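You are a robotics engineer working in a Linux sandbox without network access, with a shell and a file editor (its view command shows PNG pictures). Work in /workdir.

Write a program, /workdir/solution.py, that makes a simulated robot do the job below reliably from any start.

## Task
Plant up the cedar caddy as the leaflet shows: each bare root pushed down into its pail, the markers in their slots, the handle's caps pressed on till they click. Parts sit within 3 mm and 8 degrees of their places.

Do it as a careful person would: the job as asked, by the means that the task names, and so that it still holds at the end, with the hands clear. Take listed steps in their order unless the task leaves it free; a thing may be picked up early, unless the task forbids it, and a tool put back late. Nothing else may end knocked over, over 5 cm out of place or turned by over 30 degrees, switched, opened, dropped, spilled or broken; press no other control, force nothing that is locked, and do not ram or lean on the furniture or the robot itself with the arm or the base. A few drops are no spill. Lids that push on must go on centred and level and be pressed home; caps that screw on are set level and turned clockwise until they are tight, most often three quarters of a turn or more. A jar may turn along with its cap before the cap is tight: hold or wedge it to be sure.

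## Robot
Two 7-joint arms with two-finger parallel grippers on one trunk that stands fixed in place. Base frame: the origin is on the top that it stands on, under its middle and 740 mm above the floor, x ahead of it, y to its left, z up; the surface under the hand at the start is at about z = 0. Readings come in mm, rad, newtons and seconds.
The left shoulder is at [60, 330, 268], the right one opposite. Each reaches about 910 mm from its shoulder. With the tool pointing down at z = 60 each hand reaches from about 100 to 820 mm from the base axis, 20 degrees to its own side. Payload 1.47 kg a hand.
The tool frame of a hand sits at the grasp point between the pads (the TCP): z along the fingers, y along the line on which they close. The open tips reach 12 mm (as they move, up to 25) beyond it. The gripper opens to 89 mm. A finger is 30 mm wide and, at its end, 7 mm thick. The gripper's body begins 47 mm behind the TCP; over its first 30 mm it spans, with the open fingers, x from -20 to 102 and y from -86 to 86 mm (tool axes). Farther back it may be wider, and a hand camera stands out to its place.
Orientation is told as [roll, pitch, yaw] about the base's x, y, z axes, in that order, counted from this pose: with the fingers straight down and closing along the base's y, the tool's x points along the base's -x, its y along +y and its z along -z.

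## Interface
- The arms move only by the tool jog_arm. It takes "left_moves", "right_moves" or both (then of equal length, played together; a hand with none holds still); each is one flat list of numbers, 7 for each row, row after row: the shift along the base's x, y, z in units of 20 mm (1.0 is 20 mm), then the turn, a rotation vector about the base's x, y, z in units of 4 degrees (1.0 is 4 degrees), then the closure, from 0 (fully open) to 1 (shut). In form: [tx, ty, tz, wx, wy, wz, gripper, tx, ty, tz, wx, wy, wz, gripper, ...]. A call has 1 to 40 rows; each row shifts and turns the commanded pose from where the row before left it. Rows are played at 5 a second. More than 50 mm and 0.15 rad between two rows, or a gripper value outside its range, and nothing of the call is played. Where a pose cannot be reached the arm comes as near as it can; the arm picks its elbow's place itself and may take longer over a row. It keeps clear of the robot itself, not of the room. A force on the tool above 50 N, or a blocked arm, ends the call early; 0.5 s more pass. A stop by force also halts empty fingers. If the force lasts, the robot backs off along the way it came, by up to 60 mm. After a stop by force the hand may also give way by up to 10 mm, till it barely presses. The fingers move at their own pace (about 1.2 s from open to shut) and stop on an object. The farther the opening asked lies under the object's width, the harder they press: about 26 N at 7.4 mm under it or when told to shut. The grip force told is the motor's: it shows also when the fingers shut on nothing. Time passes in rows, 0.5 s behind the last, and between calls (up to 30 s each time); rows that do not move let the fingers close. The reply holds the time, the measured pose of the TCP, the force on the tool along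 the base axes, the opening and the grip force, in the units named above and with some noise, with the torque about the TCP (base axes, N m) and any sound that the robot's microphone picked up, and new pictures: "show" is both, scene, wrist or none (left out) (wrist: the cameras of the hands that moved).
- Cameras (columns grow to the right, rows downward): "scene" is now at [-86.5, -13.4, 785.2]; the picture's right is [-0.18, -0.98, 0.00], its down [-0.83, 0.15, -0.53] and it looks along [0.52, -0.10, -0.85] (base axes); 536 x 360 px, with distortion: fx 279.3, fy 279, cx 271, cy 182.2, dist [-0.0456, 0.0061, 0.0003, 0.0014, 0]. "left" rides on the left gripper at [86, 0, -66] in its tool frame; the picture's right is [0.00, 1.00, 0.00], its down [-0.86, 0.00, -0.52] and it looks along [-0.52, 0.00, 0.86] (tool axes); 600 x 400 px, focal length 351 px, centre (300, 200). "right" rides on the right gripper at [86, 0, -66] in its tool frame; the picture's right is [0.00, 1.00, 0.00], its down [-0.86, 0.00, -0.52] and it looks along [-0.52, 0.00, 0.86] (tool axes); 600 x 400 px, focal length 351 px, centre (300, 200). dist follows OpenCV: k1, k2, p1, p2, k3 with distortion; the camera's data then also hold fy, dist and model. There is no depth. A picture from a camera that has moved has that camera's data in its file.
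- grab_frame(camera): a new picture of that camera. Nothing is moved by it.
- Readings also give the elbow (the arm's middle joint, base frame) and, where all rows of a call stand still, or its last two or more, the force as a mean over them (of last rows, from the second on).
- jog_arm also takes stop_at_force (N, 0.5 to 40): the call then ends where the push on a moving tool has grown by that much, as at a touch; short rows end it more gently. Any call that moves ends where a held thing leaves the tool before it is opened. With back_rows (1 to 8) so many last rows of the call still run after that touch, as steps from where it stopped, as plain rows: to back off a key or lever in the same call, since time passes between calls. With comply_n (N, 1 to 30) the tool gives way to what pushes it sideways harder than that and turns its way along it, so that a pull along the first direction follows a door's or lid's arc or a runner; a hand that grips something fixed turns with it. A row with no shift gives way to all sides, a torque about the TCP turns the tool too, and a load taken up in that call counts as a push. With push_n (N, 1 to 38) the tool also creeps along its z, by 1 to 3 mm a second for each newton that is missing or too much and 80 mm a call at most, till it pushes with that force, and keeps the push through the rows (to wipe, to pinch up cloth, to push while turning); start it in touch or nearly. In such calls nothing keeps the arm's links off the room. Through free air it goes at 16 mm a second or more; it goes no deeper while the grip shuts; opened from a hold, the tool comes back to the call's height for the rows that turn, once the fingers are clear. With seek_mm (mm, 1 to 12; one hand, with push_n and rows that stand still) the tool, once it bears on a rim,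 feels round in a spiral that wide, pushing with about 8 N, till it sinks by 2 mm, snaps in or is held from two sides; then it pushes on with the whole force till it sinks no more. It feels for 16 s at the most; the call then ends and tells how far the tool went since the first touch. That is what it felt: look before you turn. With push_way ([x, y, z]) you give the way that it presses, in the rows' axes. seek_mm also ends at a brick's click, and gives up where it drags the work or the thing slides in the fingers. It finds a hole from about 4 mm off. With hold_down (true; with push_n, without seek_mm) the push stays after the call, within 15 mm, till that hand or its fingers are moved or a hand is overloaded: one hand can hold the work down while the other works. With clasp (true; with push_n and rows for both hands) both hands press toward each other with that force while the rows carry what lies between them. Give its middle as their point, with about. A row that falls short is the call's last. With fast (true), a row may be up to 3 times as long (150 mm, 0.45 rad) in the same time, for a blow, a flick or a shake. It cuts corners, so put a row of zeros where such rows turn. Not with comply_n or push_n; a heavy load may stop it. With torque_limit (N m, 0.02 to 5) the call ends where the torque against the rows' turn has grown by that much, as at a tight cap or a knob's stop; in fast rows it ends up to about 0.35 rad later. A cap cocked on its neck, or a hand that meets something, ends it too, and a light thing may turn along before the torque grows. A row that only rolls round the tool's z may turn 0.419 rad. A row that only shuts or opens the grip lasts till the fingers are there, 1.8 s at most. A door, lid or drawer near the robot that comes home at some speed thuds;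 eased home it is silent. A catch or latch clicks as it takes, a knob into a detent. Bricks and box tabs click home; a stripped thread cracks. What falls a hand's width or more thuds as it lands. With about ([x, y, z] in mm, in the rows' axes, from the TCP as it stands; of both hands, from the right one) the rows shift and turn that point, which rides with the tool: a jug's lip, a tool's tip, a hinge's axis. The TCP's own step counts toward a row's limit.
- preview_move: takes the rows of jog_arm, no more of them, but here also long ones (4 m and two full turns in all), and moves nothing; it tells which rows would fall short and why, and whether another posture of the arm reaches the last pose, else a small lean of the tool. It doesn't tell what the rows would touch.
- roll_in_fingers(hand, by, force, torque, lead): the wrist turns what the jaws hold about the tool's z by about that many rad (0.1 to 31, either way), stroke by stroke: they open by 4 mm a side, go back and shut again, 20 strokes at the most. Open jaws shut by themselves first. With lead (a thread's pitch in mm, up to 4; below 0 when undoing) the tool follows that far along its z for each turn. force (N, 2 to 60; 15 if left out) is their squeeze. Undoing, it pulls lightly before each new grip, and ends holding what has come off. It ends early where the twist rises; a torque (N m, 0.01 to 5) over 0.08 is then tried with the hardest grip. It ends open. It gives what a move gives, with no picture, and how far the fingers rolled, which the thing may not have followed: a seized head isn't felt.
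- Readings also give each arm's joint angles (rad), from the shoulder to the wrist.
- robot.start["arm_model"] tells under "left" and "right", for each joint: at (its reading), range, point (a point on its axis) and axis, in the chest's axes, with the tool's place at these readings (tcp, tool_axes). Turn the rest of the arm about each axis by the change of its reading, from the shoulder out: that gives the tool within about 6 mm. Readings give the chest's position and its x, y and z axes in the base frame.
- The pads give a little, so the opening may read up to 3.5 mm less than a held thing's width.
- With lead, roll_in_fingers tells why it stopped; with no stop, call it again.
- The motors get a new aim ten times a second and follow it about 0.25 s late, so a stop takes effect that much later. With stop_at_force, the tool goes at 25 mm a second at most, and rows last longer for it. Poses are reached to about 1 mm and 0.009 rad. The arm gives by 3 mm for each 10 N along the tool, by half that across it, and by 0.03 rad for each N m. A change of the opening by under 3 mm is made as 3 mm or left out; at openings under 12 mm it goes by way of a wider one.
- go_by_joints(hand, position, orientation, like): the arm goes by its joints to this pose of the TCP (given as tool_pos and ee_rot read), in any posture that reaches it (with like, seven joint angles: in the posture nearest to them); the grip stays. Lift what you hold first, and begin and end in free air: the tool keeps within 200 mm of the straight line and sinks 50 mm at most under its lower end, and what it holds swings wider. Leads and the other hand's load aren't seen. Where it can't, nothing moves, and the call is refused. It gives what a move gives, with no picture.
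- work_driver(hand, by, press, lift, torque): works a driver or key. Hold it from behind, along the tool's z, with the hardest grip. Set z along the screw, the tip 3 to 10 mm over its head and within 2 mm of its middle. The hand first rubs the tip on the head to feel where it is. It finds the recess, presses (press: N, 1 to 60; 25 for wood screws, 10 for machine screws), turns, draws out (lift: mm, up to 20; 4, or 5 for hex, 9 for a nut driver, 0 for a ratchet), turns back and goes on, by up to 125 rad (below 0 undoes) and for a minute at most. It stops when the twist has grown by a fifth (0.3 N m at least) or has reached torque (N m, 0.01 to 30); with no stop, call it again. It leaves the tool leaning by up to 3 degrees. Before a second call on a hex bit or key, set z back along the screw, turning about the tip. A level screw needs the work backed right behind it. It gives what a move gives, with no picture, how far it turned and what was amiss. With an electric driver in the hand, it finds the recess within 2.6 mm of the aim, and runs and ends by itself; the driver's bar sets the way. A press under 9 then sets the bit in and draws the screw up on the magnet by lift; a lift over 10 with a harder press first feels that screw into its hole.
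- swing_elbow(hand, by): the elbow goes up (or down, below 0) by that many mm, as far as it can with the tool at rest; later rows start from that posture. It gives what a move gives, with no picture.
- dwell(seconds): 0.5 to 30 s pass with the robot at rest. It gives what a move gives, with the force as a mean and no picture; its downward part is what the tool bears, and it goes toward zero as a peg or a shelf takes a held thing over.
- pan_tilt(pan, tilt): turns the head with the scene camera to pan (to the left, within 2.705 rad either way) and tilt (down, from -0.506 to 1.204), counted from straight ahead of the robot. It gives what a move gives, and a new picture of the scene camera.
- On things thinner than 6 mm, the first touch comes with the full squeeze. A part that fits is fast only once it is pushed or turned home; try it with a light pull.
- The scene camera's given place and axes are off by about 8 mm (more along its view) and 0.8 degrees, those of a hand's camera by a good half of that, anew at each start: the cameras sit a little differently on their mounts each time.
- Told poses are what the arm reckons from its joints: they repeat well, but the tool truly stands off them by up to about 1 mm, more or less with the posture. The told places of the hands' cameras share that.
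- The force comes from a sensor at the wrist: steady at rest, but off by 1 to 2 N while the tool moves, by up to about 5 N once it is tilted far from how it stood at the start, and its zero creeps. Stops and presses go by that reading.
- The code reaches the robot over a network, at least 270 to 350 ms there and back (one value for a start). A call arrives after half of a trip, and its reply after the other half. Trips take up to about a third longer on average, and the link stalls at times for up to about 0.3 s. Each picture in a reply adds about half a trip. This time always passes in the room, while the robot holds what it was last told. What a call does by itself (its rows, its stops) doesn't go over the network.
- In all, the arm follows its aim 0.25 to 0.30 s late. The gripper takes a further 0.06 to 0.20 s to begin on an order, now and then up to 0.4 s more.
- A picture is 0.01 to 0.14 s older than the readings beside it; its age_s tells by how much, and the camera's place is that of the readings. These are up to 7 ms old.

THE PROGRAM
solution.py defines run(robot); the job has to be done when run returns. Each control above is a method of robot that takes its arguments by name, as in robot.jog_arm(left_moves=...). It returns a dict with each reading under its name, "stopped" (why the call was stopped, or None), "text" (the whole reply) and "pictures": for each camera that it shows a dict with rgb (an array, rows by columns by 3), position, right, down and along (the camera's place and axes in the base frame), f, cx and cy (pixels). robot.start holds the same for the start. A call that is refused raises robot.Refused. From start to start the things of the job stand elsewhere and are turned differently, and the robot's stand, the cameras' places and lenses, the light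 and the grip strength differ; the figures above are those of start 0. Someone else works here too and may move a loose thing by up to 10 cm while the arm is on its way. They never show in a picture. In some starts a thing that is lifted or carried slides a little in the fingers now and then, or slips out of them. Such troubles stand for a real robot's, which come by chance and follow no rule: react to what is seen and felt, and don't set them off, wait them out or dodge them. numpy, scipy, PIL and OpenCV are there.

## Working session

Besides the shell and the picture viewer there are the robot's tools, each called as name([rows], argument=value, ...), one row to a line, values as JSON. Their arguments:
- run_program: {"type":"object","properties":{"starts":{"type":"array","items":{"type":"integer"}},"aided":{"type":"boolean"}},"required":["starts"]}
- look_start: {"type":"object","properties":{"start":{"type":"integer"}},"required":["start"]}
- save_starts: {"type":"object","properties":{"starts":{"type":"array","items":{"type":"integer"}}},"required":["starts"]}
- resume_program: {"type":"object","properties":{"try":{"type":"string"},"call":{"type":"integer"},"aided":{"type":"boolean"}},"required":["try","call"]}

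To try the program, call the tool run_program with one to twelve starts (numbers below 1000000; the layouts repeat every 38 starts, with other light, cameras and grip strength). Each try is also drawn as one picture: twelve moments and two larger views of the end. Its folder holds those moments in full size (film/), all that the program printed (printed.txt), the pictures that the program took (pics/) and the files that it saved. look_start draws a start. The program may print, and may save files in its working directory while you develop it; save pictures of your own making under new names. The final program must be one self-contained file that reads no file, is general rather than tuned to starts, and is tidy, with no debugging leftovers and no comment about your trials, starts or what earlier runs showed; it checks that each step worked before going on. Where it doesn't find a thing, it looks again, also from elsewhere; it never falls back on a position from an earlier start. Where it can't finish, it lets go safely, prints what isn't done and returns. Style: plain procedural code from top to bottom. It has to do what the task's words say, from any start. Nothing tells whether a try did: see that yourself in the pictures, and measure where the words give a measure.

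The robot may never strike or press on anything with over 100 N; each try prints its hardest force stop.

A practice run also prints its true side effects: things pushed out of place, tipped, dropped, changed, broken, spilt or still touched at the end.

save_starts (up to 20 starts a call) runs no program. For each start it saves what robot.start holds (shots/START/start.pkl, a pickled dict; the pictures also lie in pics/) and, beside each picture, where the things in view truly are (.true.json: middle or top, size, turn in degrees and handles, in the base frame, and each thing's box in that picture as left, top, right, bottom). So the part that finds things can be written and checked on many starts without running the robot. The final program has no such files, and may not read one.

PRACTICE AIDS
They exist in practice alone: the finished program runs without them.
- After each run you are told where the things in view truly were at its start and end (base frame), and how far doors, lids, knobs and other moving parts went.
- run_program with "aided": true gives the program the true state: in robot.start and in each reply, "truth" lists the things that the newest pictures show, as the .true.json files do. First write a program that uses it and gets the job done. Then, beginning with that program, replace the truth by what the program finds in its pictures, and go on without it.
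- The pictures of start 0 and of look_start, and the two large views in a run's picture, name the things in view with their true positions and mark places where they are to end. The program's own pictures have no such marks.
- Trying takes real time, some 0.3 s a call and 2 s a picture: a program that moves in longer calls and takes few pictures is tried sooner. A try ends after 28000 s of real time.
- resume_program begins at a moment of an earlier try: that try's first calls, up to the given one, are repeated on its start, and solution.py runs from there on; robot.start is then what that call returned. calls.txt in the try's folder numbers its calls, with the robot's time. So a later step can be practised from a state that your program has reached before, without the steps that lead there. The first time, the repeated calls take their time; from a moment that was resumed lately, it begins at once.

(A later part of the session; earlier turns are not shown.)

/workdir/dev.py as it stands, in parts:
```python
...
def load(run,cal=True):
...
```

```bash
cd /workdir && cat src/h_pails.py src/i_rosettes.py src/j_markers.py
```

```text
# ---------------------------------------------------------------- step 1: the pails

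def pail_place(colour):
    return on_caddy((PAIL_X, PLACES_Y[PAILS.index(colour)], SOIL_Z))


def plan_pail(hand, pail):
    """A grip by the rim with room both where the pail stands and at its hole; a fallen one is taken aslant, or as it can be."""
    seat, columns, tilt, options = pail_place(pail["colour"]), obstacles(pail["at"], pail), angle(pail["axis"], UP), []
    if tilt < 45:
        for lean in (0, 12, -12, 22, -22):
            grip = leaning_grip(lean, 18 - 0.27 * abs(lean), 54, 68, beyond=7.5, cost=abs(lean) / 10)
            options += paired(tool_poses(hand, grip, pail["at"], pail["axis"], columns),
                              tool_poses(hand, grip, seat, UP, obstacles(seat, pail), way=UP))
        return options
    if tilt < 135:
        grips = [leaning_grip(side * lean, 10, 54, 66, beyond=7.5, cost=30 * (lean > 56)) for lean in (44, 34, 50, 70, 84) for side in (1, -1)]
        grips += [dict(leaning_grip(90, 0, 50, 64, cost=40), axis=np.array([0.0, side, 0]), point=np.array([0, 17.5 * side, 15])) for side in (1, -1)]
    else:
        grips = [leaning_grip(lean, 10, 48, 66, beyond=-25, cost=30 * (lean == 180)) for lean in (135, -135, 180)]
    turns = (0, 10, -10, 20, -20) if tilt < 135 else range(0, 360, 20)
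    return [option for grip in grips for option in tool_poses(hand, grip, pail["at"], pail["axis"], columns, turns)]


def lower_pail(hand, grip, colour):
    """Lets the held pail down into its hole; False if it would not go in."""
    seat = pail_place(colour)
    place = first_reachable(hand, tool_poses(hand, grip, seat, UP, obstacles(seat), way=UP))
    if not place or not travel(hand, place["p"] + 60 * UP, place["R"]) or not holding(hand, 40):
        return False
    p, R = place["p"], place["R"]
    error = settle(hand, p + 38 * UP, R, grip["point"], 0.7)
    lower(hand, state["aim"][hand][0] + error - 37 * UP, R, 4)
    DEBUG(hand, "pail down", pose(hand)[0] - p, place["room"], grip["point"], grip["axis"])
    if pose(hand)[0][2] - p[2] < 9:
        let_go(hand, 68)
        return True
    play(hand, [(p + 60 * UP, R)])
    return False


def is_seated(hand, colour):
    """Only an upright pail sinks deep enough for the hole in its soil to be at its place."""
    pics = [view_from(hand, pail_place(colour) + (30, aside, 240), 180, 20) for aside in (-70, 70)]
    follow_caddy(pics)
    hole = find_mark(pics, pail_place(colour), (4.5,), 9)
    DEBUG(hand, "seated", hole is not None and hole - pail_place(colour))
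    return hole is not None and np.linalg.norm(hole[:2] - pail_place(colour)[:2]) < 3 and hole[2] < SOIL_Z + 4


def seat_pails():
    for _ in range(24):
        if not still_wanted("pail", PAILS):
            return
        pail = next_thing("pail")
        hand, pick = choose_grip(pail, plan_pail)
        if not pick or not reach_for(hand, pick, pail):
            continue
        set_gap(hand, pick["grip"]["shut"] - 6)
        shift(hand, 70 * UP, step=20)
        grip, colour, lowered = pick["grip"], pail["colour"], False
        for attempt in range(3):
            if (attempt or pail["axis"][2] < 0.7) and holding(hand, 40) and angle(grip["axis"], -UP) < 56:
                grip = measure_held(hand, grip, PAIL) or grip
            if not holding(hand, 40) or angle(grip["axis"], -UP) > 30:
                break
            lowered = lower_pail(hand, grip, colour)
            if lowered:
                break
        if lowered and is_seated(hand, colour):
            forget(pail)
            state["placed"].append(dict(pail, at=pail_place(colour), axis=UP))
        elif not lowered and holding(hand, 40):
            lean = angle(grip["axis"], -UP)
            set_aside(hand, grip, pail, *((42.5, 0) if lean < 55 else (27, 84) if lean < 150 else (7.5, 180)))
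    raise GiveUp("the pails could not all be seated")


# ---------------------------------------------------------------- step 2: the rosettes

PLANTED_Z = 76.7


def soil_hole(colour):
    return pail_place(PAILS[ROSETTES.index(colour)])


def crown_span(rosette, closing):
    """The crown's width along a line of closing, and the middle of that width."""
    along = (rosette["leaves"] - rosette["at"]) @ closing
    low, high = min(along.min(), -14.5), max(along.max(), 14.5)
    return high - low + 1.5, rosette["at"] + closing * (low + high) / 2


def planting_poses(hand, grip, colour, without=None):
    """Poses with the root ten millimetres deep in its pail."""
    hole = soil_hole(colour)
    return tool_poses(hand, grip, hole + (CROWN - 10) * UP, UP, obstacles(hole, without), way=UP)


def plan_rosette(hand, rosette):
    """A standing crown is taken where it is narrow; a lying one aslant, so that the hand can set it upright, or else from above."""
    axis, columns, options = rosette["axis"], obstacles(rosette["at"], rosette), []
    if axis[2] > 0.9:
        lines = [direction(azimuth, 90) for azimuth in range(0, 180, 10)]
        widths = np.array([crown_span(rosette, line)[0] for line in lines])
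        costs = 0.4 * (widths - widths.min()) + 1.5 * (widths - np.minimum(np.roll(widths, 1), np.roll(widths, -1))).clip(0)
        holds = [(0, 9, 0, 0), (15, 8, 0, 1), (-15, 8, 0, 1), (30, 7, 0, 3), (0, 9, 7, 9), (0, 9, -7, 9)]
    else:
        lines = [rotation(np.radians(roll) * axis) @ unit(np.cross(UP, axis)) for roll in (0, 10, -10, 20, -20)]
        costs = [0, 1, 1, 3, 3]
        holds = [(side * lean, depth, side * across, cost + 4 * (side < 0)) for side in (1, -1) for lean, depth, across, cost in
                 ((44, 7, 0, 3), (44, 5.5, 0, 4.5), (35, 6, -3, 0), (52, 7, 2, 12), (26, 5, -5, 0),
                  (69, 7, 0, 40), (69, 7, 8, 42), (69, 7, -8, 42), (58, 7, 8, 42), (85, 7, -6, 43), (85, 7, 6, 43))]
    for lean, depth, across, cost in holds:
        places = planting_poses(hand, leaning_grip(lean, depth, 35, 46, across=across), rosette["colour"], rosette)
        for line, more in zip(lines, costs):
            width, middle = crown_span(rosette, line)
            for spare in (14, 7):
                grip = leaning_grip(lean, depth, width - 2, width + spare, across=across, cost=cost + more + 3 * (spare < 10))
                picks = tool_poses(hand, grip, middle, axis, columns, (0, 180), closing=line)
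                options += picks if abs(lean) > 56 else paired(picks, places)
    return options


def grip_gently(hand, gap):
    """Tries ever narrower openings, and lets the leaves spring back between them, till they press back a little."""
    while gap > 24:
        set_gap(hand, gap + 4.5)
        set_gap(hand, gap)
        pressure = squeeze(hand)
        DEBUG(hand, "  squeeze", gap, pressure)
        if pressure > 1.1:
            return True
        gap -= np.clip((1.6 - pressure) / 0.8, 0.6, 1.6)
    return False


def lift_rosette(hand, rosette):
    """Straight up, unless the root lies under the edge of the stand."""
    x, y = caddy_local(rosette["at"] - CROWN * rosette["axis"])[:2] - STAND[:2]
    under = np.array(STAND[2:4]) + 6 - np.abs([x, y])
    if rosette["axis"][2] < 0.9 and under.min() > 0:
        side = under.argmin()
        shift(hand, 3 * UP + caddy_axes()[:, side] * np.sign((x, y)[side]) * (under[side] + 3), step=4)
    shift(hand, 70 * UP, step=10)


def insert_root(hand, grip, colour, place):
    """Feeds the root into the hole in the soil and lets go; False if it missed or has moved in the fingers."""
    before = take_picture(hand)
    p, R, hole = place["p"], place["R"], soil_hole(colour)
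    found = find_mark(side_views(hand, p + 10 * UP, R, grip, hole, CROWN), hole, (4.5,), 7)
    DEBUG(hand, "hole", found is not None and found - hole, "room", place["room"], "yaw", np.degrees(reading(hand, "ee_rot")))
    if found is None or not holding(hand, 20):
        return False
    p, points, columns = p + found - hole, grip_points(grip) @ R.T, obstacles(hole)
    deepest = max(down for down in range(10) if down == 0 or clearance(place["p"] - down * UP + points, columns) > 1.5)
    for across, aside in ((0, 0), (1.6, 0), (-1.6, 0), (0, 1.6), (0, -1.6)):
        if slid(hand, before, grip) > 3.5:
            DEBUG(hand, " slid")
            break
        top = p + 14 * UP + across * unit(R[:, 0] * (1, 1, 0)) + aside * unit(R[:, 1] * (1, 1, 0))
        error = settle(hand, top, R, grip["point"] - CROWN * grip["axis"])
        load = push_down(hand, p[2] + 3, 0.8, 1.5)
        DEBUG(hand, " poke", error, pose(hand)[0] - p, load, slid(hand, before, grip))
        if not holding(hand, 20) or (pose(hand)[0][2] < p[2] + 5 and (reading(hand, "finger_force") > 4 or slid(hand, before, grip) < 12)):
            if holding(hand, 20):
                load = push_down(hand, p[2] - deepest, 2.0, 1.5)
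            DEBUG(hand, " in", deepest, pose(hand)[0] - p, load, state["heard"][-20:])
            let_go(hand, grip["open"])
            return True
        play(hand, [(top + 6 * UP, R)], step=5)
    shift(hand, 40 * UP, step=10)
    return False


def stands_in_pail(hand, colour):
    place = soil_hole(colour) * (1, 1, 0) + PLANTED_Z * UP
    pics = [view_from(hand, place + (30, aside, 230), 180, 20) for aside in (-80, 80)]
    follow_caddy(pics)
    middle = nearest_blobs(pics, colour, place + 5 * UP, 200)[1]
    DEBUG(hand, "in pail", middle is not None and middle - place, tell(colour + " rosette"))
    return middle is not None and np.linalg.norm(middle[:2] - place[:2]) < 9 and -6 < middle[2] - place[2] < 26


def press_root_home(hand, colour, heard):
    """Presses on the crown till the root is heard to take, or the crown is down; False if it does not stand in its pail."""
    top = soil_hole(colour) * (1, 1, 0) + 85.5 * UP
    for _ in range(3):
        if not stands_in_pail(hand, colour):
            return False
        if "snap" in state["heard"][heard:] or press_on(hand, top, None, 14, 8, 1.0) < top[2] + 1.5 or "snap" in state["heard"][heard:]:
            return True
    raise GiveUp(f"the {colour} rosette does not go down into its pail")


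def plant_rosettes():
    for _ in range(20):
        wanted = still_wanted("rosette", ROSETTES)
        if not wanted:
            return
        rosette = min((next_thing("rosette", colour) for colour in wanted), key=lambda thing: (thing.get("hemmed in", 0), thing["axis"][2] < 0.9))
        colour, stood = rosette["colour"], rosette["axis"][2] > 0.9
        hand, pick = choose_grip(rosette, plan_rosette)
        if not pick or (stood and rosette["axis"][2] < 0.9 and len(wanted) > 1) or not reach_for(hand, pick, rosette, 4):
            continue
        if not grip_gently(hand, pick["grip"]["shut"] + 4.5):
            DEBUG(hand, "no grip")
            let_go(hand, pick["grip"]["open"], pick["back"])
            continue
        lift_rosette(hand, rosette)
        gap, heard, inserted = reading(hand, "finger_gap"), len(state["heard"]), False
        grip = dict(pick["grip"], shut=gap, open=gap + 9)
        for _ in range(3):
            if inserted or not holding(hand, 20) or angle(grip["axis"], -UP) > 56:
                break
            measured = measure_held(hand, grip, ROOT, CROWN)
            if measured:
                grip, place = measured, first_reachable(hand, planting_poses(hand, measured, colour))
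                if not place:
                    break
                inserted = insert_root(hand, grip, colour, place)
        if inserted and press_root_home(hand, colour, heard):
            forget(rosette)
            state["placed"].append(dict(rosette, at=soil_hole(colour) * (1, 1, 0) + PLANTED_Z * UP, axis=UP))
        elif not inserted and holding(hand, 20):
            set_aside(hand, grip, rosette, 17, min(69, 54 + angle(grip["axis"], -UP)))
    raise GiveUp("the rosettes could not all be planted")


# ---------------------------------------------------------------- step 3: the markers

def slot_place(colour):
    return on_caddy((SLOT_X, PLACES_Y[MARKERS.index(colour)], DECK_Z))


def plan_marker(hand, marker):
    """A grip from above on the two faces of the head; a fallen marker is pinched by the edges of its stem."""
    columns, options = obstacles(marker["at"], marker), []
    for side in (1, -1):
        if marker["axis"][2] > 0.8:
            grip = dict(leaning_grip(0, 5, 3, 20), side=side * np.sign(marker["axes"][:, 1] @ caddy_axes()[:, 0]))
            places = slot_poses(hand, grip, marker["colour"], marker)
            options += paired(tool_poses(hand, grip, marker["at"], marker["axis"], columns, (0,), UP, side * marker["axes"][:, 1]), places) if places else []
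            continue
        for lean, along, wide in [(lean, along, wide) for lean in (90, 75, 105, 60) for along in (34, 42, 50) for wide in (26, 19)]:
            grip = leaning_grip(side * lean, 2, 12, wide, -along, cost=abs(lean - 90) / 3 + (along - 34) / 4 + (26 - wide) / 3 + 4 * (side < 0))
            options += tool_poses(hand, grip, marker["at"], marker["axis"], columns, (0, 180), closing=marker["axes"][:, 0])
    return options


def hand_over(giver, held):
    """The other hand takes a marker by the faces of its head; held is the head's place and axes in the giver's tool axes."""
    taker, side = other(giver), 1 if giver == "right" else -1
    head, axes = np.array([330.0, 0.0, 330.0]), upright_axes(unit((0, side, 1)), (0, -side, 1))
    R, grip = axes @ held[1].T, dict(leaning_grip(0, 5, 3, 20), side=0)
    Q = upright_axes(-axes[:, 2], np.cross(-axes[:, 2], (1, 0, 0)))
    set_gap(taker, 24, still=0)
    if not travel(giver, head - R @ held[0], R) or not travel(taker, head - Q @ (grip["point"] + 90 * UP), Q, 420):
        return None
    pics = []
    for aside in (45, -35, 0):
        play(taker, [(head - Q @ (grip["point"] + (0, aside, 70)), Q)], step=20, still=2)
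        pics.append(take_picture(taker))
    head, axes, clear = fit_pose(pics, MARKER, head, axes, 2.5, 4)
    DEBUG(taker, "handed", head, axes[:, 2], axes[:, 1], clear)
    Q = upright_axes(-axes[:, 2], axes[:, 1] * np.sign(axes[:, 1] @ Q[:, 1]))
    p = head + 0.5 * axes[:, 1] - Q @ grip["point"]
    if clear > 0.4 and holding(giver, 6) and play(taker, [(p - 40 * Q[:, 2], Q), (p - 30 * Q[:, 2], Q)], step=10, still=2):
        if lower(taker, 2 * p - 30 * Q[:, 2] - pose(taker)[0], Q, 3):
            set_gap(taker, 0, still=5)
            if holding(taker, 1):
                let_go(giver, 30, -R[:, 2])
                park(giver)
                return grip
    set_gap(taker, 24, still=4)
    play(taker, [(p - 90 * Q[:, 2], Q)], step=15)
    park(taker)
    return None


def slot_poses(hand, grip, colour, without=None):
    """The marker keeps the face that it showed in the rack; one that has fallen goes in either way round."""
    slot = slot_place(colour)
    return tool_poses(hand, grip, slot + 25 * UP, UP, obstacles(slot, without), (0,) if grip["side"] else (0, 180), UP,
                      (grip["side"] or 1) * caddy_axes()[:, 0])


def insert_marker(hand, grip, colour):
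    """Feeds the stem into its slot; False if it missed."""
    place = first_reachable(hand, slot_poses(hand, grip, colour))
    if not place:
        return False
    slot, R = slot_place(colour), place["R"]
    pics = side_views(hand, place["p"] + 20 * UP, R, grip, slot, 50)
    found = find_mark(pics, slot, (2.0, 6.0), 7, caddy_axes())
    DEBUG(hand, "slot", found is not None and found - slot, place["room"])
    if not pics or not holding(hand, 1):
        return False
    p = place["p"] + (0 if found is None else (found - slot) * (1, 1, 0))
    settle(hand, p + 36 * UP, R, grip["point"] - 50 * grip["axis"], 0.5)
    short = seek(hand, p[2], 20, 28, 12)
    DEBUG(hand, "marker in", short, pose(hand)[0] - p)
    if short < 4:
        let_go(hand, 14)
        return True
    play(hand, [(pose(hand)[0] + 45 * UP, R)], step=10)
    return False


def is_slotted(hand, colour):
    place = slot_place(colour) + 25 * UP
    pics = [view_from(hand, place + (140, aside, 220), 180, 0) for aside in (-70, 70)]
    at, axes, clear = fit_pose(pics, MARKER, place, upright_axes(UP, caddy_axes()[:, 0]), 1.5, 1.5)
    DEBUG(hand, "slotted", at - place, axes[:, 2], clear, tell(colour + " marker"))
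    return clear > 0.4 and np.linalg.norm(at - place) < 5


def set_markers():
    for _ in range(20):
        if not still_wanted("marker", MARKERS):
            return
        marker = next_thing("marker")
        hand, pick = choose_grip(marker, plan_marker)
        if not pick or not reach_for(hand, pick, marker, 4):
            continue
        grip, colour, fallen, inserted = pick["grip"], marker["colour"], marker["axis"][2] <= 0.8, False
        if fallen and not state["reply"]["stopped"]:
            lower(hand, pose(hand)[0] - 3 * pick["back"], pick["R"], 2)
        set_gap(hand, 0, still=5)
        p, R = pose(hand)
        play(hand, [(p + up * UP, pick["R"]) for up in (8, 20, 70)], step=12)
        if fallen and holding(hand, 6):
            taken = hand_over(hand, ((marker["at"] - p) @ R, R.T @ marker["axes"]))
            if not taken:
                put_back(hand)
                continue
            hand, grip = other(hand), taken
        for _ in range(3):
            if not inserted and holding(hand, 1):
                grip = measure_held(hand, grip, MARKER) or grip
                inserted = holding(hand, 1) and insert_marker(hand, grip, colour)
        if inserted and is_slotted(hand, colour):
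            forget(marker)
            state["placed"].append(dict(marker, at=slot_place(colour) + 25 * UP, axis=UP))
        elif not inserted and holding(hand, 1):
            set_aside(hand, grip, marker, 42, 50)
    raise GiveUp("the markers could not all be set")
```

```bash
cd /workdir && cat src/k_bar.py src/l_caps.py src/m_run.py src/x_dev.py; cat x2.py; cat dev.py; cat log.sh
```

```text
# ---------------------------------------------------------------- step 4: the handle bar

BAR_Z = 140.0


def bar_axes(outward, up):
    return upright_axes(up, np.cross(up, outward))


def fit_bar(pics, ends):
    """Fits the bar's outline, beginning at a hole that is seen well from two sides."""
    holes, fits = [find_mark(pics, end, (4.5,), 18) for end in ends], []
    sure = all(hole is not None for hole in holes) and abs(np.linalg.norm(holes[0] - holes[1]) - 300) < 5
    for hole, far in [holes] if sure else zip(holes, ends[::-1]):
        if hole is not None:
            outward = unit(hole - far)
            for up in (rotation(np.radians(roll) * outward) @ unit(np.cross(np.cross(outward, UP), outward)) for roll in (0, 16, -16, 32, -32)):
                fits.append(fit_pose(pics, BAR, hole - 7 * up, bar_axes(outward, up), 0.5, np.array([6, 0.15, 0.15] if sure else [6, 2, 1.5]), 10, 120))
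    at, axes, clear = max(fits, key=lambda fit: fit[2], default=(None, None, 0))
    if clear > 0.6:
        ends = at + [(0, 0, 7), (-300, 0, 7)] @ axes.T
        return {"ends": ends, "at": ends.mean(0), "axis": axes[:, 2], "clear": clear}
    return None


def measure_bar(hand, bar):
    """Measures the bar closely; follows it if it has been moved. False if it is not there."""
    for _ in range(3):
        pics = [close_view(hand, end, further, aside) for end in bar["ends"] for further, aside in ((0, 0.3), (70, -0.3))]
        fit = fit_bar(pics, bar["ends"])
        if fit:
            bar.update(fit)
            add_neighbours(pics, bar, 200)
            return True
        seen = sight_bar(pics)
        if not seen:
            break
        bar.update(seen)
    return False


def peg_places(side):
    """The tops of both pegs, first the one at that side."""
    return on_caddy(PEG_TOPS[::side])


def swings_free(hand, pick, place):
    """Whether the bar's far end stays off the robot while the hand turns from one pose to the other."""
    a, b = polar(hand, pick["p"], pick["R"]), polar(hand, place["p"], place["R"])
    ends = np.array([(p - (300 - pick["grip"]["point"][0]) * R[:, 0])[:2] for p, R in (unpolar(hand, q) for q in np.linspace(a, b, 25))])
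    gaps = [np.linalg.norm(ends - column, axis=1) for column in (MAST, *SHOULDER.values())]
    return abs(a[3] - b[3]) < 2.8 and all(gap.min() > min(gap[0] - 1, 85) for gap in gaps)


def plan_bar(hand, bar):
    """A grip near one end, with the hand's camera over the hole there."""
    options = []
    for end, far in (bar["ends"], bar["ends"][::-1]):
        axes = bar_axes(unit(end - far), bar["axis"])
        for side in (side for side in (1, -1) if side * axes[:, 0] @ caddy_axes()[:, 1] > -0.5):
            pegs = peg_places(side)
            for along, depth, wide in [(along, depth, wide) for along in (60, 75, 100, 130) for depth in (3.5, 1) for wide in (40, 32)]:
                grip = dict(leaning_grip(0, depth, 22, wide, across=along, cost=(along - 60) / 8 + (3.5 - depth) + (40 - wide) / 4),
                            side=side, rest={"kind": "bar", "at": end - 7 * axes[:, 2], "axes": axes})
                picks = tool_poses(hand, grip, grip["rest"]["at"], bar["axis"], obstacles(end - along * axes[:, 0], bar), (0,), None, -axes[:, 1])
                places = tool_poses(hand, grip, pegs[0] - 19 * UP, UP, obstacles(pegs[0], bar), (0,), UP, np.cross(pegs[0] - pegs[1], UP))
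                if picks and places and swings_free(hand, picks[0], places[0]):
                    options += paired(picks, places)
    return options


def bar_in_hand(hand, at, axes):
    """The nearer hole's middle and the bar's axes, in the tool's axes."""
    play(hand, [], still=2)
    pics = [in_tool(take_picture(hand), hand)]
    fits = [fit_pose(pics, BAR, at, tilted(axes, (0, pitch, 0)), np.array([2.5 * (at[0] < 80), 0.4, 1.5]), np.array([0, 2, 0.3])) for pitch in (0, 6, -6)]
    fit = max(fits, key=lambda fit: fit[2])
    DEBUG(hand, "bar in hand", fit[0], np.degrees(rotvec(axes.T @ fit[1])), [fit[2] for fit in fits])
    return fit[:2] if fit[2] > 0.4 else (at, axes)


def bar_pose(held, ends):
    """The tool's pose that has the middles of both holes at these places."""
    outward = unit(ends[0] - ends[1])
    R = bar_axes(outward, unit(np.cross(np.cross(outward, UP), outward))) @ held[1].T
    return ends[0] - R @ held[0], R


def sink_bar(hand, held, ends, lowest, most):
    """Lowers the ends step by step to these heights while each gives way to its peg; False if one stays blocked."""
    def loads():
        p, R = pose(hand)
        return force(hand), reading(hand, "ft_torque") - np.cross(R @ held[0] / 1000, force(hand))

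    play(hand, [bar_pose(held, ends)], step=8, still=3)
    zero, waited = loads(), 0
    while waited < 5 and holding(hand, 15):
        total, moment = np.subtract(loads(), zero)
        far = np.cross(unit(ends[0] - ends[1]), moment) / 0.3
        load = np.array([total - far, far])
        high, free = ends[:, 2] > lowest, load[:, 2] < most
        if not high.any() and free.all():
            return True
        ends[:, :2] += np.clip(load[:, :2] * [[0.3], [1.0]], -0.6, 0.6)
        ends[:, 2] -= high * free * (1.0 if free.all() or lowest[0] > BAR_Z + 10 else 0.0)
        waited = 0 if (high & free).any() and (free.all() or lowest[0] > BAR_Z + 10) else waited + 1
        play(hand, [bar_pose(held, ends)], still=3)
    DEBUG(hand, " blocked", ends[:, 2], load)
    return False


def thread_bar(hand, grip, held):
    """Puts the nearer hole on its peg, then the farther one, and lets the bar down; False if it would not go."""
    pegs = peg_places(grip["side"])
    p, R = bar_pose(held, pegs + 7 * UP)
    pics = side_views(hand, p + (held[0][0] - 45) * R[:, 0], R, grip, pegs[0], 7)
    if not pics:
        return False
    top, _, clear = fit_shape(pics[:2], PEG, pegs[0], UP, 2, 0.01)
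    DEBUG(hand, "peg", top - pegs[0], clear)
    above = pegs + (top - pegs[0]) * (clear > 0.4) * (1, 1, 0) + [[0, 0, 11], [0, 0, 20]]
    along, across = unit(pegs[0] - pegs[1]), caddy_axes()[:, 0]
    for x, y in ((0, 0), (2.3, 0), (-2.3, 0), (0, 2.3), (0, -2.3), (2.3, 2.3), (-2.3, -2.3), (2.3, -2.3), (-2.3, 2.3)):
        ends = above + x * across + y * along
        settle(hand, *bar_pose(held, ends), held[0], 0.5)
        ends += state["aim"][hand][0] - bar_pose(held, ends)[0]
        if sink_bar(hand, held, ends, pegs[:, 2] + (1, 12), (2.5, 0.6)):
            break
        shift(hand, 8 * UP, step=4)
    else:
        return False
    DEBUG(hand, "near end in", x, y, ends - pegs)
    start = ends.copy()
    for x in (0, 2.5, -2.5, 5, -5, 7.5, -7.5):
        ends = start + np.outer((0, x), across)
        if sink_bar(hand, held, ends, pegs[:, 2] + (1, -1), (2.5, 0.6)):
            break
        play(hand, [bar_pose(held, np.c_[ends[:, :2], start[:, 2]])], still=1)
    else:
        return False
    DEBUG(hand, "far end in", x, ends - pegs)
    sink_bar(hand, held, ends, np.full(2, BAR_Z - 3), (5.0, 0.9))
    DEBUG(hand, "bar down", ends - pegs, pose(hand)[0] + pose(hand)[1] @ held[0] - pegs[0])
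    return (pose(hand)[0] + pose(hand)[1] @ held[0])[2] < BAR_Z + 6


def bar_heights(hand):
    """How far each end of the bar lies above its seat; None where it is not on its peg."""
    heights = []
    for side in (1, -1):
        peg, far = peg_places(side)
        pics = [view_from(hand, peg + (further, aside - 20 * side, 170), 180, 22) for further, aside in ((-30, 50), (70, -50))]
        fits = [fit_pose(pics, BAR_ON_PEG, peg * (1, 1, 0) + z * UP, bar_axes(unit(peg - far), UP), 1.5, 0.5) for z in (BAR_Z, BAR_Z + 5)]
        at, _, clear = max(fits, key=lambda fit: fit[2])
        DEBUG(hand, "bar end", at - peg, clear, tell("handle bar"))
        heights.append(at[2] - BAR_Z if clear > 0.45 and np.linalg.norm(at[:2] - peg[:2]) < 6 else None)
    return heights


def fit_handle():
    for _ in range(6):
        bar = next_thing("bar")
        hand, pick = choose_grip(bar, plan_bar)
        if not pick or not reach_for(hand, pick, pick["grip"]["rest"], 4):
            continue
        set_gap(hand, 0, still=6)
        play(hand, [(pose(hand)[0] + up * UP, pick["R"]) for up in (5, 20, 80)], step=12)
        grip, down = pick["grip"], False
        held = grip["point"], np.diag([1.0, -1.0, -1.0])
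        for _ in range(3):
            if down or not travel(hand, *bar_pose(held, peg_places(grip["side"]) + 60 * UP)) or not holding(hand, 15):
                break
            held = bar_in_hand(hand, *held)
            down = thread_bar(hand, grip, held) and angle(bar_in_hand(hand, *held)[1][:, 0], held[1][:, 0]) < 2.5
            if not down:
                state["aim"][hand] = pose(hand)
                shift(hand, 45 * UP, step=5)
        if down:
            let_go(hand, 40)
            if all(height is not None and height < 6 for height in bar_heights(hand)):
                forget(bar)
                state["placed"].append(dict(bar, at=on_caddy((PAIL_X, 0, BAR_Z)), ends=peg_places(1) - 12 * UP, axis=UP))
                return
        elif holding(hand, 15):
            break
    raise GiveUp("the handle bar does not go on its pegs")


# ---------------------------------------------------------------- step 5: the caps

def plan_cap(hand, cap):
    """A standing cap is taken from above where the arm can; else, and where it lies, with the corner of the pads."""
    tilt, columns, options = angle(cap["axis"], UP), obstacles(cap["at"], cap), []
    turns = range(0, 360, 15) if abs(cap["axis"][2]) > 0.8 else (0, 10, -10, 20, -20)
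    if tilt < 40:
        for lean, across in ((0, 0), (12, 0), (-12, 0), (0, 9), (0, -9)):
            for wide in (40, 31):
                grip = leaning_grip(lean, 7.5 - 0.25 * abs(lean), 22, wide, across=across, cost=abs(lean) / 6 + abs(across) / 2 + (40 - wide) / 4)
                options += tool_poses(hand, grip, cap["at"], cap["axis"], columns, turns)
    for lean in (25, 38, 50) if tilt < 40 else (tilt - 45, tilt - 35, tilt - 53):
        for side, depth, across, wide in [(side, *hold, wide) for side in (1, -1) for hold in ((6.4, 9.6), (5, 6)) for wide in (38, 30)]:
            toward = side if tilt < 40 else -side
            grip = leaning_grip(side * lean, depth, 22, wide, 2, toward * across, 12 * (tilt < 40) + (38 - wide) / 4)
            options += tool_poses(hand, grip, cap["at"], cap["axis"], columns, turns)
    return options


def set_cap(hand, grip, side):
    """Feeds the held cap onto a peg till it holds there; False if it missed."""
    peg, far = peg_places(side)
    place = first_reachable(hand, tool_poses(hand, grip, peg + 2 * UP, UP, obstacles(peg), way=UP))
    if not place:
        return False
    p, R = place["p"] - 2 * UP, place["R"]
    pics = side_views(hand, p + 10 * UP, R, grip, peg, 11)
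    if not pics or not holding(hand, 15):
        return False
    at, _, clear = fit_pose(pics, BAR_ON_PEG, peg - 19 * UP, bar_axes(unit(peg - far), UP), 2, 0.3)
    DEBUG(hand, "peg", at + 19 * UP - peg, clear, place["room"])
    state["pegs"][side] = peg = peg + (at - peg) * (1, 1, 0) * (clear > 0.4)
    p = peg - R @ grip["point"]
    settle(hand, p + 16 * UP, R, grip["point"] - 11 * grip["axis"], 0.5)
    short = seek(hand, p[2], 7, 18, 8)
    DEBUG(hand, "cap on", short, pose(hand)[0] - p, state["heard"][-20:])
    if short < 7:
        let_go(hand, 36)
        return True
    play(hand, [(pose(hand)[0] + 40 * UP, R)], step=10)
    return False


def cap_height(hand, side):
    """How far the cap stands above its seat on a peg; None if there is none."""
    peg = state["pegs"][side]
    pics = [view_from(hand, peg + (further, aside, 170), 180, 22) for further, aside in ((-20, 70), (70, -70))]
    at, _, clear = fit_shape(pics, CAP, peg + 2 * UP, UP, 2.5, 0.01)
    DEBUG(hand, "cap height", at - peg, clear, tell("wooden cap"))
    return at[2] - peg[2] if clear > 0.5 and np.linalg.norm(at[:2] - peg[:2]) < 6 else None


def press_caps():
    state["pegs"], bare = {}, [1, -1]
    for _ in range(12):
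        if not bare:
            return
        cap = next_thing("cap")
        hand, pick = choose_grip(cap, plan_cap)
        if not pick or not reach_for(hand, pick, cap, 4):
            continue
        set_gap(hand, 0, still=6)
        play(hand, [(pose(hand)[0] + far * pick["back"], pick["R"]) for far in (5, 20, 70)], step=15)
        grip, heard, on = pick["grip"], len(state["heard"]), False
        side = max(bare) if hand == "left" else min(bare)
        for attempt in range(3):
            if attempt:
                grip = measure_held(hand, grip, CAP) or grip
            if on or not holding(hand, 15) or angle(grip["axis"], -UP) > 20:
                break
            on = set_cap(hand, grip, side)
            if on:
                break
        if on:
            for _ in range(3):
                if "snap" not in state["heard"][heard:]:
                    press_on(hand, state["pegs"][side] + 11 * UP, None, 9, 42, 1.0)
            height = cap_height(hand, side)
            if height is not None and height > 3 and "snap" not in state["heard"][heard:]:
                raise GiveUp("a cap does not click home")
            if height is not None:
                forget(cap)
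                bare.remove(side)
                state["placed"].append(dict(cap, at=state["pegs"][side], axis=UP))
        elif holding(hand, 15):
            left = max(angle(grip["axis"], -UP) - 50, 0)
            tilt = left if left < 26 else 90
            set_aside(hand, grip, cap, 11 * (np.cos(np.radians(tilt)) + np.sin(np.radians(tilt))), tilt)
    raise GiveUp("the caps could not both be pressed on")


# ---------------------------------------------------------------- the whole job

def run(robot):
    begin(robot)
    steps = [("seating the pails", seat_pails), ("planting the rosettes", plant_rosettes), ("setting the markers", set_markers),
             ("fitting the handle bar", fit_handle), ("pressing on the caps", press_caps)]
    try:
        look_round()
        while steps:
            steps[0][1]()
            steps.pop(0)
        print("The caddy is planted up.")
    except (GiveUp, robot.Refused) as trouble:
        print(f"Stopped: {trouble}. Not done: {', '.join(name for name, _ in steps)}.")
    for hand in sorted(HANDS, key=lambda hand: abs(pose(hand)[0][1])):
        try:
            put_back(hand)
            park(hand)
        except robot.Refused:
            print(f"The {hand} hand could not be taken aside.")

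import pickle,time as _time,base64,zlib
np.set_printoptions(precision=1,suppress=True,linewidth=190)
VERBOSE=open('debug.txt','w')
def V(*a): return np.array(a,float)
def fmt(a):
    if isinstance(a,(float,np.floating)): return f'{a:.2f}'
    if isinstance(a,np.ndarray): return np.array2string(a,precision=2 if np.abs(a).max()<=1.001 else 1).replace('  ',' ')
    if isinstance(a,(tuple,list)): return '('+' '.join(map(fmt,a))+')'
    return str(a)
def DEBUG(h,*a):
    r=state['reply']
    print(f"#{CALLS[0]} t{r['time']:.0f}",h[0],*map(fmt,a),'| F',fmt(force(h)),'gap',r[h+'_finger_gap'],r[h+'_finger_force'],r.get('heard',''),(r['stopped'] or '')[:50],file=VERBOSE,flush=True)
CALLS=[0]; PICS=[]
class Counted:
    def __init__(s,r): s.r=r; s.start=r.start; s.Refused=r.Refused
    def __getattr__(s,n):
        def f(**k):
            CALLS[0]+=1; r=getattr(s.r,n)(**k)
            if n=='jog_arm' and r['stopped'] and 'stop_at_force' not in k and 'push_n' not in k: print(f'#{CALLS[0]} STOP',r['stopped'][:90],file=VERBOSE,flush=True)
            if n=='jog_arm' and 'out of reach' in r['text']: print(f'#{CALLS[0]} SHORT',[v for k,v in r.items() if 'out of reach' in k][0][:110],file=VERBOSE,flush=True)
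            if n=='go_by_joints': print(f'#{CALLS[0]} BY JOINTS',file=VERBOSE,flush=True)
            if 'thud' in str(r.get('heard','')): print(f'#{CALLS[0]} THUD',file=VERBOSE,flush=True)
            if n=='grab_frame' and 'truth' in r: state['truth']=r['truth']
            return r
        return f
_take=take_picture
def take_picture(hand):
    pic=_take(hand); PICS.append(dict(pic,rgb=pic['rgb'].astype('u1'),call=CALLS[0],poses={h:pose(h) for h in HANDS},truth=state.get('truth'))); return pic
def tell(name):
    T=state.get('truth') or []; T=T['things'] if isinstance(T,dict) else T
    return [(t['name'],t['centre'],t['tilt']) for t in T if name in t['name']]
def strip(t): return {k:v for k,v in t.items() if k not in('pic','pics')}
def checkpoint(name):
    s={k:state[k] for k in('caddy','fix','grey','not_there','failed')}; s.update({k:[strip(t) for t in state[k]] for k in('things','placed')})
    pickle.dump(s,open(f'cp_{name}.pkl','wb')); print(f'#{CALLS[0]} checkpoint',name,file=VERBOSE,flush=True)
def dev_run(robot,stages,restore=None,first=0):
    t0=_time.time(); begin(Counted(robot)); CALLS[0]=first; done=[]
    if restore: state.update(pickle.loads(zlib.decompress(base64.b64decode(restore))),views=[])
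    try:
        for st in stages:
            st(); checkpoint(st.__name__); done.append(st.__name__)
    except Exception as e:
        if not isinstance(e,GiveUp):
            import traceback; traceback.print_exc(); traceback.print_exc(file=VERBOSE)
        print('GIVEUP',e); print('GIVEUP',e,file=VERBOSE)
    except GiveUp as e: print('GIVEUP',e); print('GIVEUP',e,file=VERBOSE)
    finally:
        VERBOSE.flush()
        for p in PICS: p['rgb']=cv2.imencode('.png',p['rgb'])[1]; p['free']=cv2.imencode('.png',p['free'])[1]
        pickle.dump(dict(pics=PICS,fix=state['fix'],grey=state['grey'],caddy=state.get('caddy')),open('pics.pkl','wb'))
    print('done',done[-1:],CALLS[0],'calls',len(PICS),'pics',round(_time.time()-t0),'s')
def drop_marker():
    rnd=np.random.default_rng(int(state['robot'].start['left_tool_pos'][0]*10))
    for k in range(2):
        marker=[t for t in state['things'] if t['kind']=='marker' and t['colour'] is None][k]
        hand,pick=choose_grip(marker,plan_marker); reach_for(hand,pick,marker,4); set_gap(hand,0,still=5)
        play(hand,[(pose(hand)[0]+up*UP,pick['R']) for up in (8,20,60+25*k)],step=12)
        shift(hand,V(rnd.choice([-1,1])*rnd.uniform(4,16),rnd.uniform(-10,10),0)); set_gap(hand,20,still=5); shift(hand,50*UP)
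        state['things'].remove(marker); state['things'].insert(0,marker)
def two_markers():
    rest=[t for t in state['things'] if t['kind']=='marker' and not t['colour']]
    state['things']=[t for t in state['things'] if t['kind']!='marker' or t['colour']]
    state['placed']+=[dict(t,colour=c) for t,c in zip(rest,[c for c in MARKERS if c not in [t['colour'] for t in state['things'] if t['kind']=='marker']])]
    set_markers()
import glob,pickle,time,os,sys
from mont import mont
SRC=''.join(open(f).read() for f in sorted(glob.glob('/workdir/src/[a-w]_*.py')))
exec(compile(SRC,'lib','exec'))
np.set_printoptions(precision=2,suppress=True,linewidth=170)
def V(*a): return np.array(a,float)
RUNS=sorted(os.path.basename(os.path.dirname(f)) for f in glob.glob('/workdir/runs/01[89]_*/log.pkl'))
def load(run,cal=True):
    L=pickle.load(open(f'/workdir/runs/{run}/log.pkl','rb')); P=[]
    for p in L['pics']:
        q=prepare(p['hand'],p,p['gap']); q['tag']=p['tag']; q['tool']=p['tool']; q['other']=V(230,600 if p['hand']=='right' else -600,390); P.append(q)
    state['fix']={h:np.zeros(7) for h in HANDS}; state['grey']={}; state['things']=[]
    if cal: state.update(pickle.load(open(f'/workdir/runs/{run}/cal.pkl','rb')))
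    if cal:
        for h in HANDS: learn_grey(h,[p for p in P if p['hand']==h and p['tag']=='calib'])
    return P,L['things']
def u8(a): return np.clip(a,0,255).astype('u1')
def loadrun(run):
    L=pickle.load(open(f'/workdir/runs/{run}/pics.pkl','rb')); state.update(fix=L['fix'],grey=L['grey'],caddy=L['caddy'],things=[],placed=[],not_there=[],failed=[])
    for p in L['pics']: p['rgb']=cv2.imdecode(p['rgb'],1).astype('f4'); p['free']=cv2.imdecode(p['free'],0)
    return L['pics']
def at_call(P,n): return [p for p in P if p['call']<=n][-1]
def truths(p,name=''):
    T=p['truth'] or []; T=T['things'] if isinstance(T,dict) else T
    return [t for t in T if name in t['name']]
def sheet(ims,out='pics/a.png',cols=4):
    ims=[u8(i) for i in ims]; ims+=[np.zeros_like(ims[0])]*(-len(ims)%cols)
    cv2.imwrite(out,np.vstack([np.hstack(ims[i:i+cols]) for i in range(0,len(ims),cols)])[...,::-1])
def crop(p,c,half=55,size=220):
    px=project(p,V(*c)); at,ax,f=camera(p); d=(V(*c)-at)@ax[:,2]; s=size/(2*half*f/d)
    M=np.array([[s,0,size/2-s*px[0]],[0,s,size/2-s*px[1]]]); return cv2.warpAffine(u8(p['rgb']),M,(size,size),flags=cv2.INTER_CUBIC),M
def draw(p,shape,at,axis,half,size=200,c=None):
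    im,M=crop(p,at if c is None else c,half,size); A=swing(UP,axis); pts,_=outline(p,shape,at,A); px=project(p,at+pts@A.T)@M[:,:2].T+M[:,2]
    for x,y in px: cv2.circle(im,(int(round(x)),int(round(y))),0,(255,0,255),-1)
    return im
def tooled(p,h=None):
    q,R=p['poses'][h or p['hand']]; return dict(p,at=(p['at']-q)@R,axes=R.T@p['axes'])
def DEBUG(*a): pass
#!/bin/bash
# log.sh run [from-pattern]: compact debug log
grep -v "offset\|side views\| there 0\| there 1\|lying?\|marker fit" runs/$1/debug.txt | sed -n "/${2:-.}/,\$p" | sed 's/| F.*gap/| g/; s/ t[0-9]* / /; s/  */ /g; s/\(snap\)\+/snap/' | awk '/squeeze/{printf "%s/%s ",$4,$5; next} /STOP.*held thing/{printf "!%s ",$1;next} {print substr($0,1,'${W:-130}')}'
```

```bash
cd /workdir && grep -h -m6 "SHORT\|travel failed" runs/047_start4/debug.txt runs/047_start5/debug.txt runs/047_start18/debug.txt runs/047_start35/debug.txt | cut -c1-200; python - <<'E'
import pickle
s=pickle.load(open('/workdir/shots/0/start.pkl','rb'))
for h in ('left','right'):
    m=s['arm_model'][h]
    print(h, {k:v for k,v in m.items() if k!='joints'} if isinstance(m,dict) else m)
    for j in m['joints']: print(j)
E
```

```text
#137 SHORT row 10 (row 10: joint 1 at its end (1 is at the shoulder); short by 7.0 mm and 0.122 rad)
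#137 t307 l travel failed [ 346.7 -157.7 207.1] [ 362.4 -126.2 204. ] 239.55 484.93 | F [-0.2 0. -0.5] gap 68.0 0.0  
#138 SHORT row 2 (row 2: joint 1 at its end (1 is at the shoulder); short by 7.0 mm and 0.105 rad)
#138 t308 l travel failed [ 346.7 -157.7 207.1] [ 362.9 -127.4 205.2] 239.55 484.93 | F [-0.4 0.2 -0.4] gap 68.0 0.0  
#139 SHORT row 2 (row 2: joint 1 at its end (1 is at the shoulder); short by 10.0 mm and 0.0 rad)
#139 t310 l travel failed [ 346.7 -157.7 207.1] [ 365.2 -126.  280.8] 239.55 484.93 | F [-0.1 0.2 -1. ] gap 68.0 0.0  
#277 SHORT row 4 (row 4: joint 1 at its end (1 is at the shoulder); short by 31.0 mm and 0.017 rad)
#277 t603 l travel failed [568.6 -68.3 235. ] [575.4 -38.4 236.9] 218.06 606.74 | F [ 0.4 -0.2 0.5] gap 29.9 0.1  
#278 SHORT row 2 (row 2: joint 1 at its end (1 is at the shoulder); short by 30.0 mm and 0.017 rad)
#278 t604 l travel failed [568.6 -68.3 235. ] [575.2 -39.1 236.8] 218.06 606.74 | F [ 0.5 -0.5 0.4] gap 29.9 0.2  
#279 SHORT row 1 (row 1: joint 1 at its end (1 is at the shoulder); short by 23.0 mm and 0.0 rad)
#279 t606 l travel failed [568.6 -68.3 235. ] [575.2 -39. 240.2] 218.06 606.74 | F [ 0.3 -0.3 0.3] gap 29.9 0.0  
#284 SHORT row 4 (row 4: joint 1 at its end (1 is at the shoulder); short by 29.0 mm and 0.035 rad)
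#284 t604 l travel failed [581.1 -55.9 243. ] [576.5 -27.3 240.5] 216.52 632.55 | F [-1.  0.9 -1.4] gap 30.0 0.0  
#285 SHORT row 2 (row 2: joint 1 at its end (1 is at the shoulder); short by 29.0 mm and 0.035 rad)
#285 t606 l travel failed [581.1 -55.9 243. ] [576.7 -26.9 240.6] 216.52 632.55 | F [-0.6 0.7 -1.2] gap 30.0 0.1  
#286 SHORT row 1 (row 1: joint 1 at its end (1 is at the shoulder); short by 20.0 mm and 0.0 rad)
#286 t606 l travel failed [581.1 -55.9 243. ] [577.1 -26.1 245.6] 216.52 632.55 | F [-0.5 0.3 -1.4] gap 30.0 0.1  
#234 SHORT row 4 (row 4: joint 1 at its end (1 is at the shoulder); short by 15.0 mm and 0.0 rad)
#234 t474 l travel failed [567.8 -57.8 235. ] [571.6 -44. 235.7] 217.37 600.12 | F [-0.2 -0.1 -0.3] gap 20.0 0.1  
#235 SHORT row 2 (row 2: joint 1 at its end (1 is at the shoulder); short by 14.0 mm and 0.0 rad)
#235 t475 l travel failed [567.8 -57.8 235. ] [571.6 -43.8 235.9] 217.37 600.12 | F [-0.2 -0.2 -0.2] gap 20.0 0.1  
#236 SHORT row 1 (row 1: joint 1 at its end (1 is at the shoulder); short by 22.0 mm and 0.0 rad)
#236 t476 l travel failed [567.8 -57.8 235. ] [572.9 -42.9 241.2] 217.37 600.12 | F [ 0.2 0.3 -0.2] gap 20.0 0.2  
left {'at': [0.86429, -0.30247, -0.20892, 2.1396, -0.0665, 1.29992, -2.46458], 'range': [[-3.05433, 3.05433], [-2.02458, 2.05949], [-3.05433, 3.05433], [-0.05236, 3.15905], [-3.05433, 3.05433], [-1.65806, 3.10669], [-3.05433, 3.05433]], 'point': [[60.0, 330.0, 0.0], [60.0, 330.0, 0.0], [3.3, 396.4, 279.7], [43.4, 366.2, 295.0], [318.8, 149.0, 277.5], [318.8, 149.0, 277.5], [377.9, 101.3, 180.5]], 'axis': [[0.0, 0.0, -1.0], [0.7606, 0.6492, 0.0], [0.1934, -0.2266, -0.9546], [0.6156, 0.7857, -0.0618], [-0.7479, 0.6071, 0.2686], [0.6307, 0.776, 0.0023], [-0.0006, -0.0024, 1.0]], 'slides': [False, False, False, False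, False, False, False], 'tcp': [378.0, 101.7, 30.7], 'tool_axes': [[-1.0, 0.0055, -0.0006], [0.0055, 1.0, 0.0024], [0.0006, 0.0024, -1.0]]}Traceback (most recent call last):
  File "<stdin>", line 6, in <module>
KeyError: 'joints'
```

```bash
cd /workdir && for s in 4 14 35 18; do echo == $s; grep "not there\|checkpoint drop\|fallen marker" runs/047_start$s/debug.txt | cut -c1-150 | head -7; done
```

```text
== 4
#178 checkpoint drop_marker
#188 t391 l  fallen marker [469.2 77.1 79.3] [0.01 0.01 1. ] [-1.  -0.02 0.01] (0.34 0.36 0.37 0.34 0.36) 0.79 | F [ 0.1 0.1 -0.5] gap 20.0 0.1  
#247 t497 l not there marker [474.5 -54.7 59.6] | F [ 0.2 0.1 -0.7] gap 14.0 0.1  
#279 t561 l not there marker [499.2 -52.  14. ] | F [-0.1 0.3 -0.5] gap 14.0 0.2  
#332 t680 r not there marker [ 131.8 -713.2  14. ] | F [ 0.1 -0.3 -0.7] gap 88.8 0.1  
#385 t806 l not there marker [498.9 -51.7 14. ] | F [-0.4 0.8 -0.7] gap 14.0 0.0  
#438 t927 r not there marker [ 131.6 -713.  14. ] | F [-0.2 0. -0.2] gap 88.8 0.0  
== 14
#175 checkpoint drop_marker
#185 t398 l  fallen marker [463.4 77.7 71.2] [-0.9 -0.03 -0.43] [-0.43 0.01 0.9 ] (0.41 0.33 0.42 0.41 0.36) 0.51 | F [-0.2 -0.1 0. ] gap 20.0 0.1  
#185 t398 l not there marker [474.4 85.6 60.3] | F [-0.2 -0.1 0. ] gap 20.0 0.1  
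#265 t554 l  fallen marker [ 496.2 -353.8  37.4] [-0.21 -0.88 -0.43] [-0.41 -0.32 0.85] (0.30 0.30 0.28 0.30 0.27) 0.38 | F [-0.4 -0.2 -0.1] gap 14.0 
#265 t554 r not there marker [ 499.6 -346.6  14. ] | F [-0.1 -0.2 -0.2] gap 68.0 0.0  
#292 t609 l not there marker [352.1 -26.3 14. ] | F [-0.3 0. -0.2] gap 14.0 0.0  
#345 t737 l  fallen marker [ 503.9 -350.2  42.1] [0.54 0.21 0.81] [-0.76 -0.29 0.58] (0.28 0.25 0.27 0.27 0.30) 0.46 | F [-0.3 0.1 0.1] gap 14.0 0.2  
== 35
#191 checkpoint drop_marker
#201 t406 l  fallen marker [473.5 194.7 70. ] [-0.87 0.  -0.49] [-0.49 -0.01 0.87] (0.36 0.30 0.35 0.36 0.33) 0.52 | F [ 0.1 -0.5 0.3] gap 20.0 0.1  
#201 t406 l not there marker [474.6 185.2 59.9] | F [ 0.1 -0.5 0.3] gap 20.0 0.1  
#211 t422 l not there marker [474.5 45.4 60.1] | F [ 0.3 -0.5 0.1] gap 20.0 0.1  
#241 t482 l not there marker [525.6 43.7 14. ] | F [ 0.1 -0.5 0.1] gap 20.0 0.1  
#252 t504 l  fallen marker [ 299.5 -491.  39.4] [ 0.38 -0.46 0.8 ] [-0.58 0.56 0.59] (0.26 0.28 0.26 0.26 0.27) 0.45 | F [ 0.3 -0.3 -0.4] gap 20.0 0.2
#252 t504 r not there marker [ 284.9 -491.2  14. ] | F [-0.1 0.2 -0.2] gap 88.8 0.0  
== 18
#190 checkpoint drop_marker
#200 t416 l  fallen marker [507.7 78.3 16.8] [ 0.85 0.01 -0.53] [0.53 0.  0.85] (0.70 0.70 0.70 0.70 0.70) 0.87 | F [-0.8 0.5 -1.6] gap 20.0 0.0  
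#263 t554 l not there marker [474.5 -55.1 60.4] | F [-0.8 0.3 -1.5] gap 30.0 0.0  
#295 t618 l not there marker [516.5 -59.5 14. ] | F [-0.7 0.7 -1.3] gap 30.0 0.0  
#348 t735 r not there marker [ 127. -711.1  14. ] | F [0. 0.5 0.3] gap 14.0 0.1  
#402 t858 r not there marker [ 342.4 -638.  14. ] | F [-0.4 0.5 0.4] gap 14.0 0.0  
#455 t988 l not there marker [516.4 -59.5 14. ] | F [-1.3 0.5 -0.6] gap 30.0 0.0  
```

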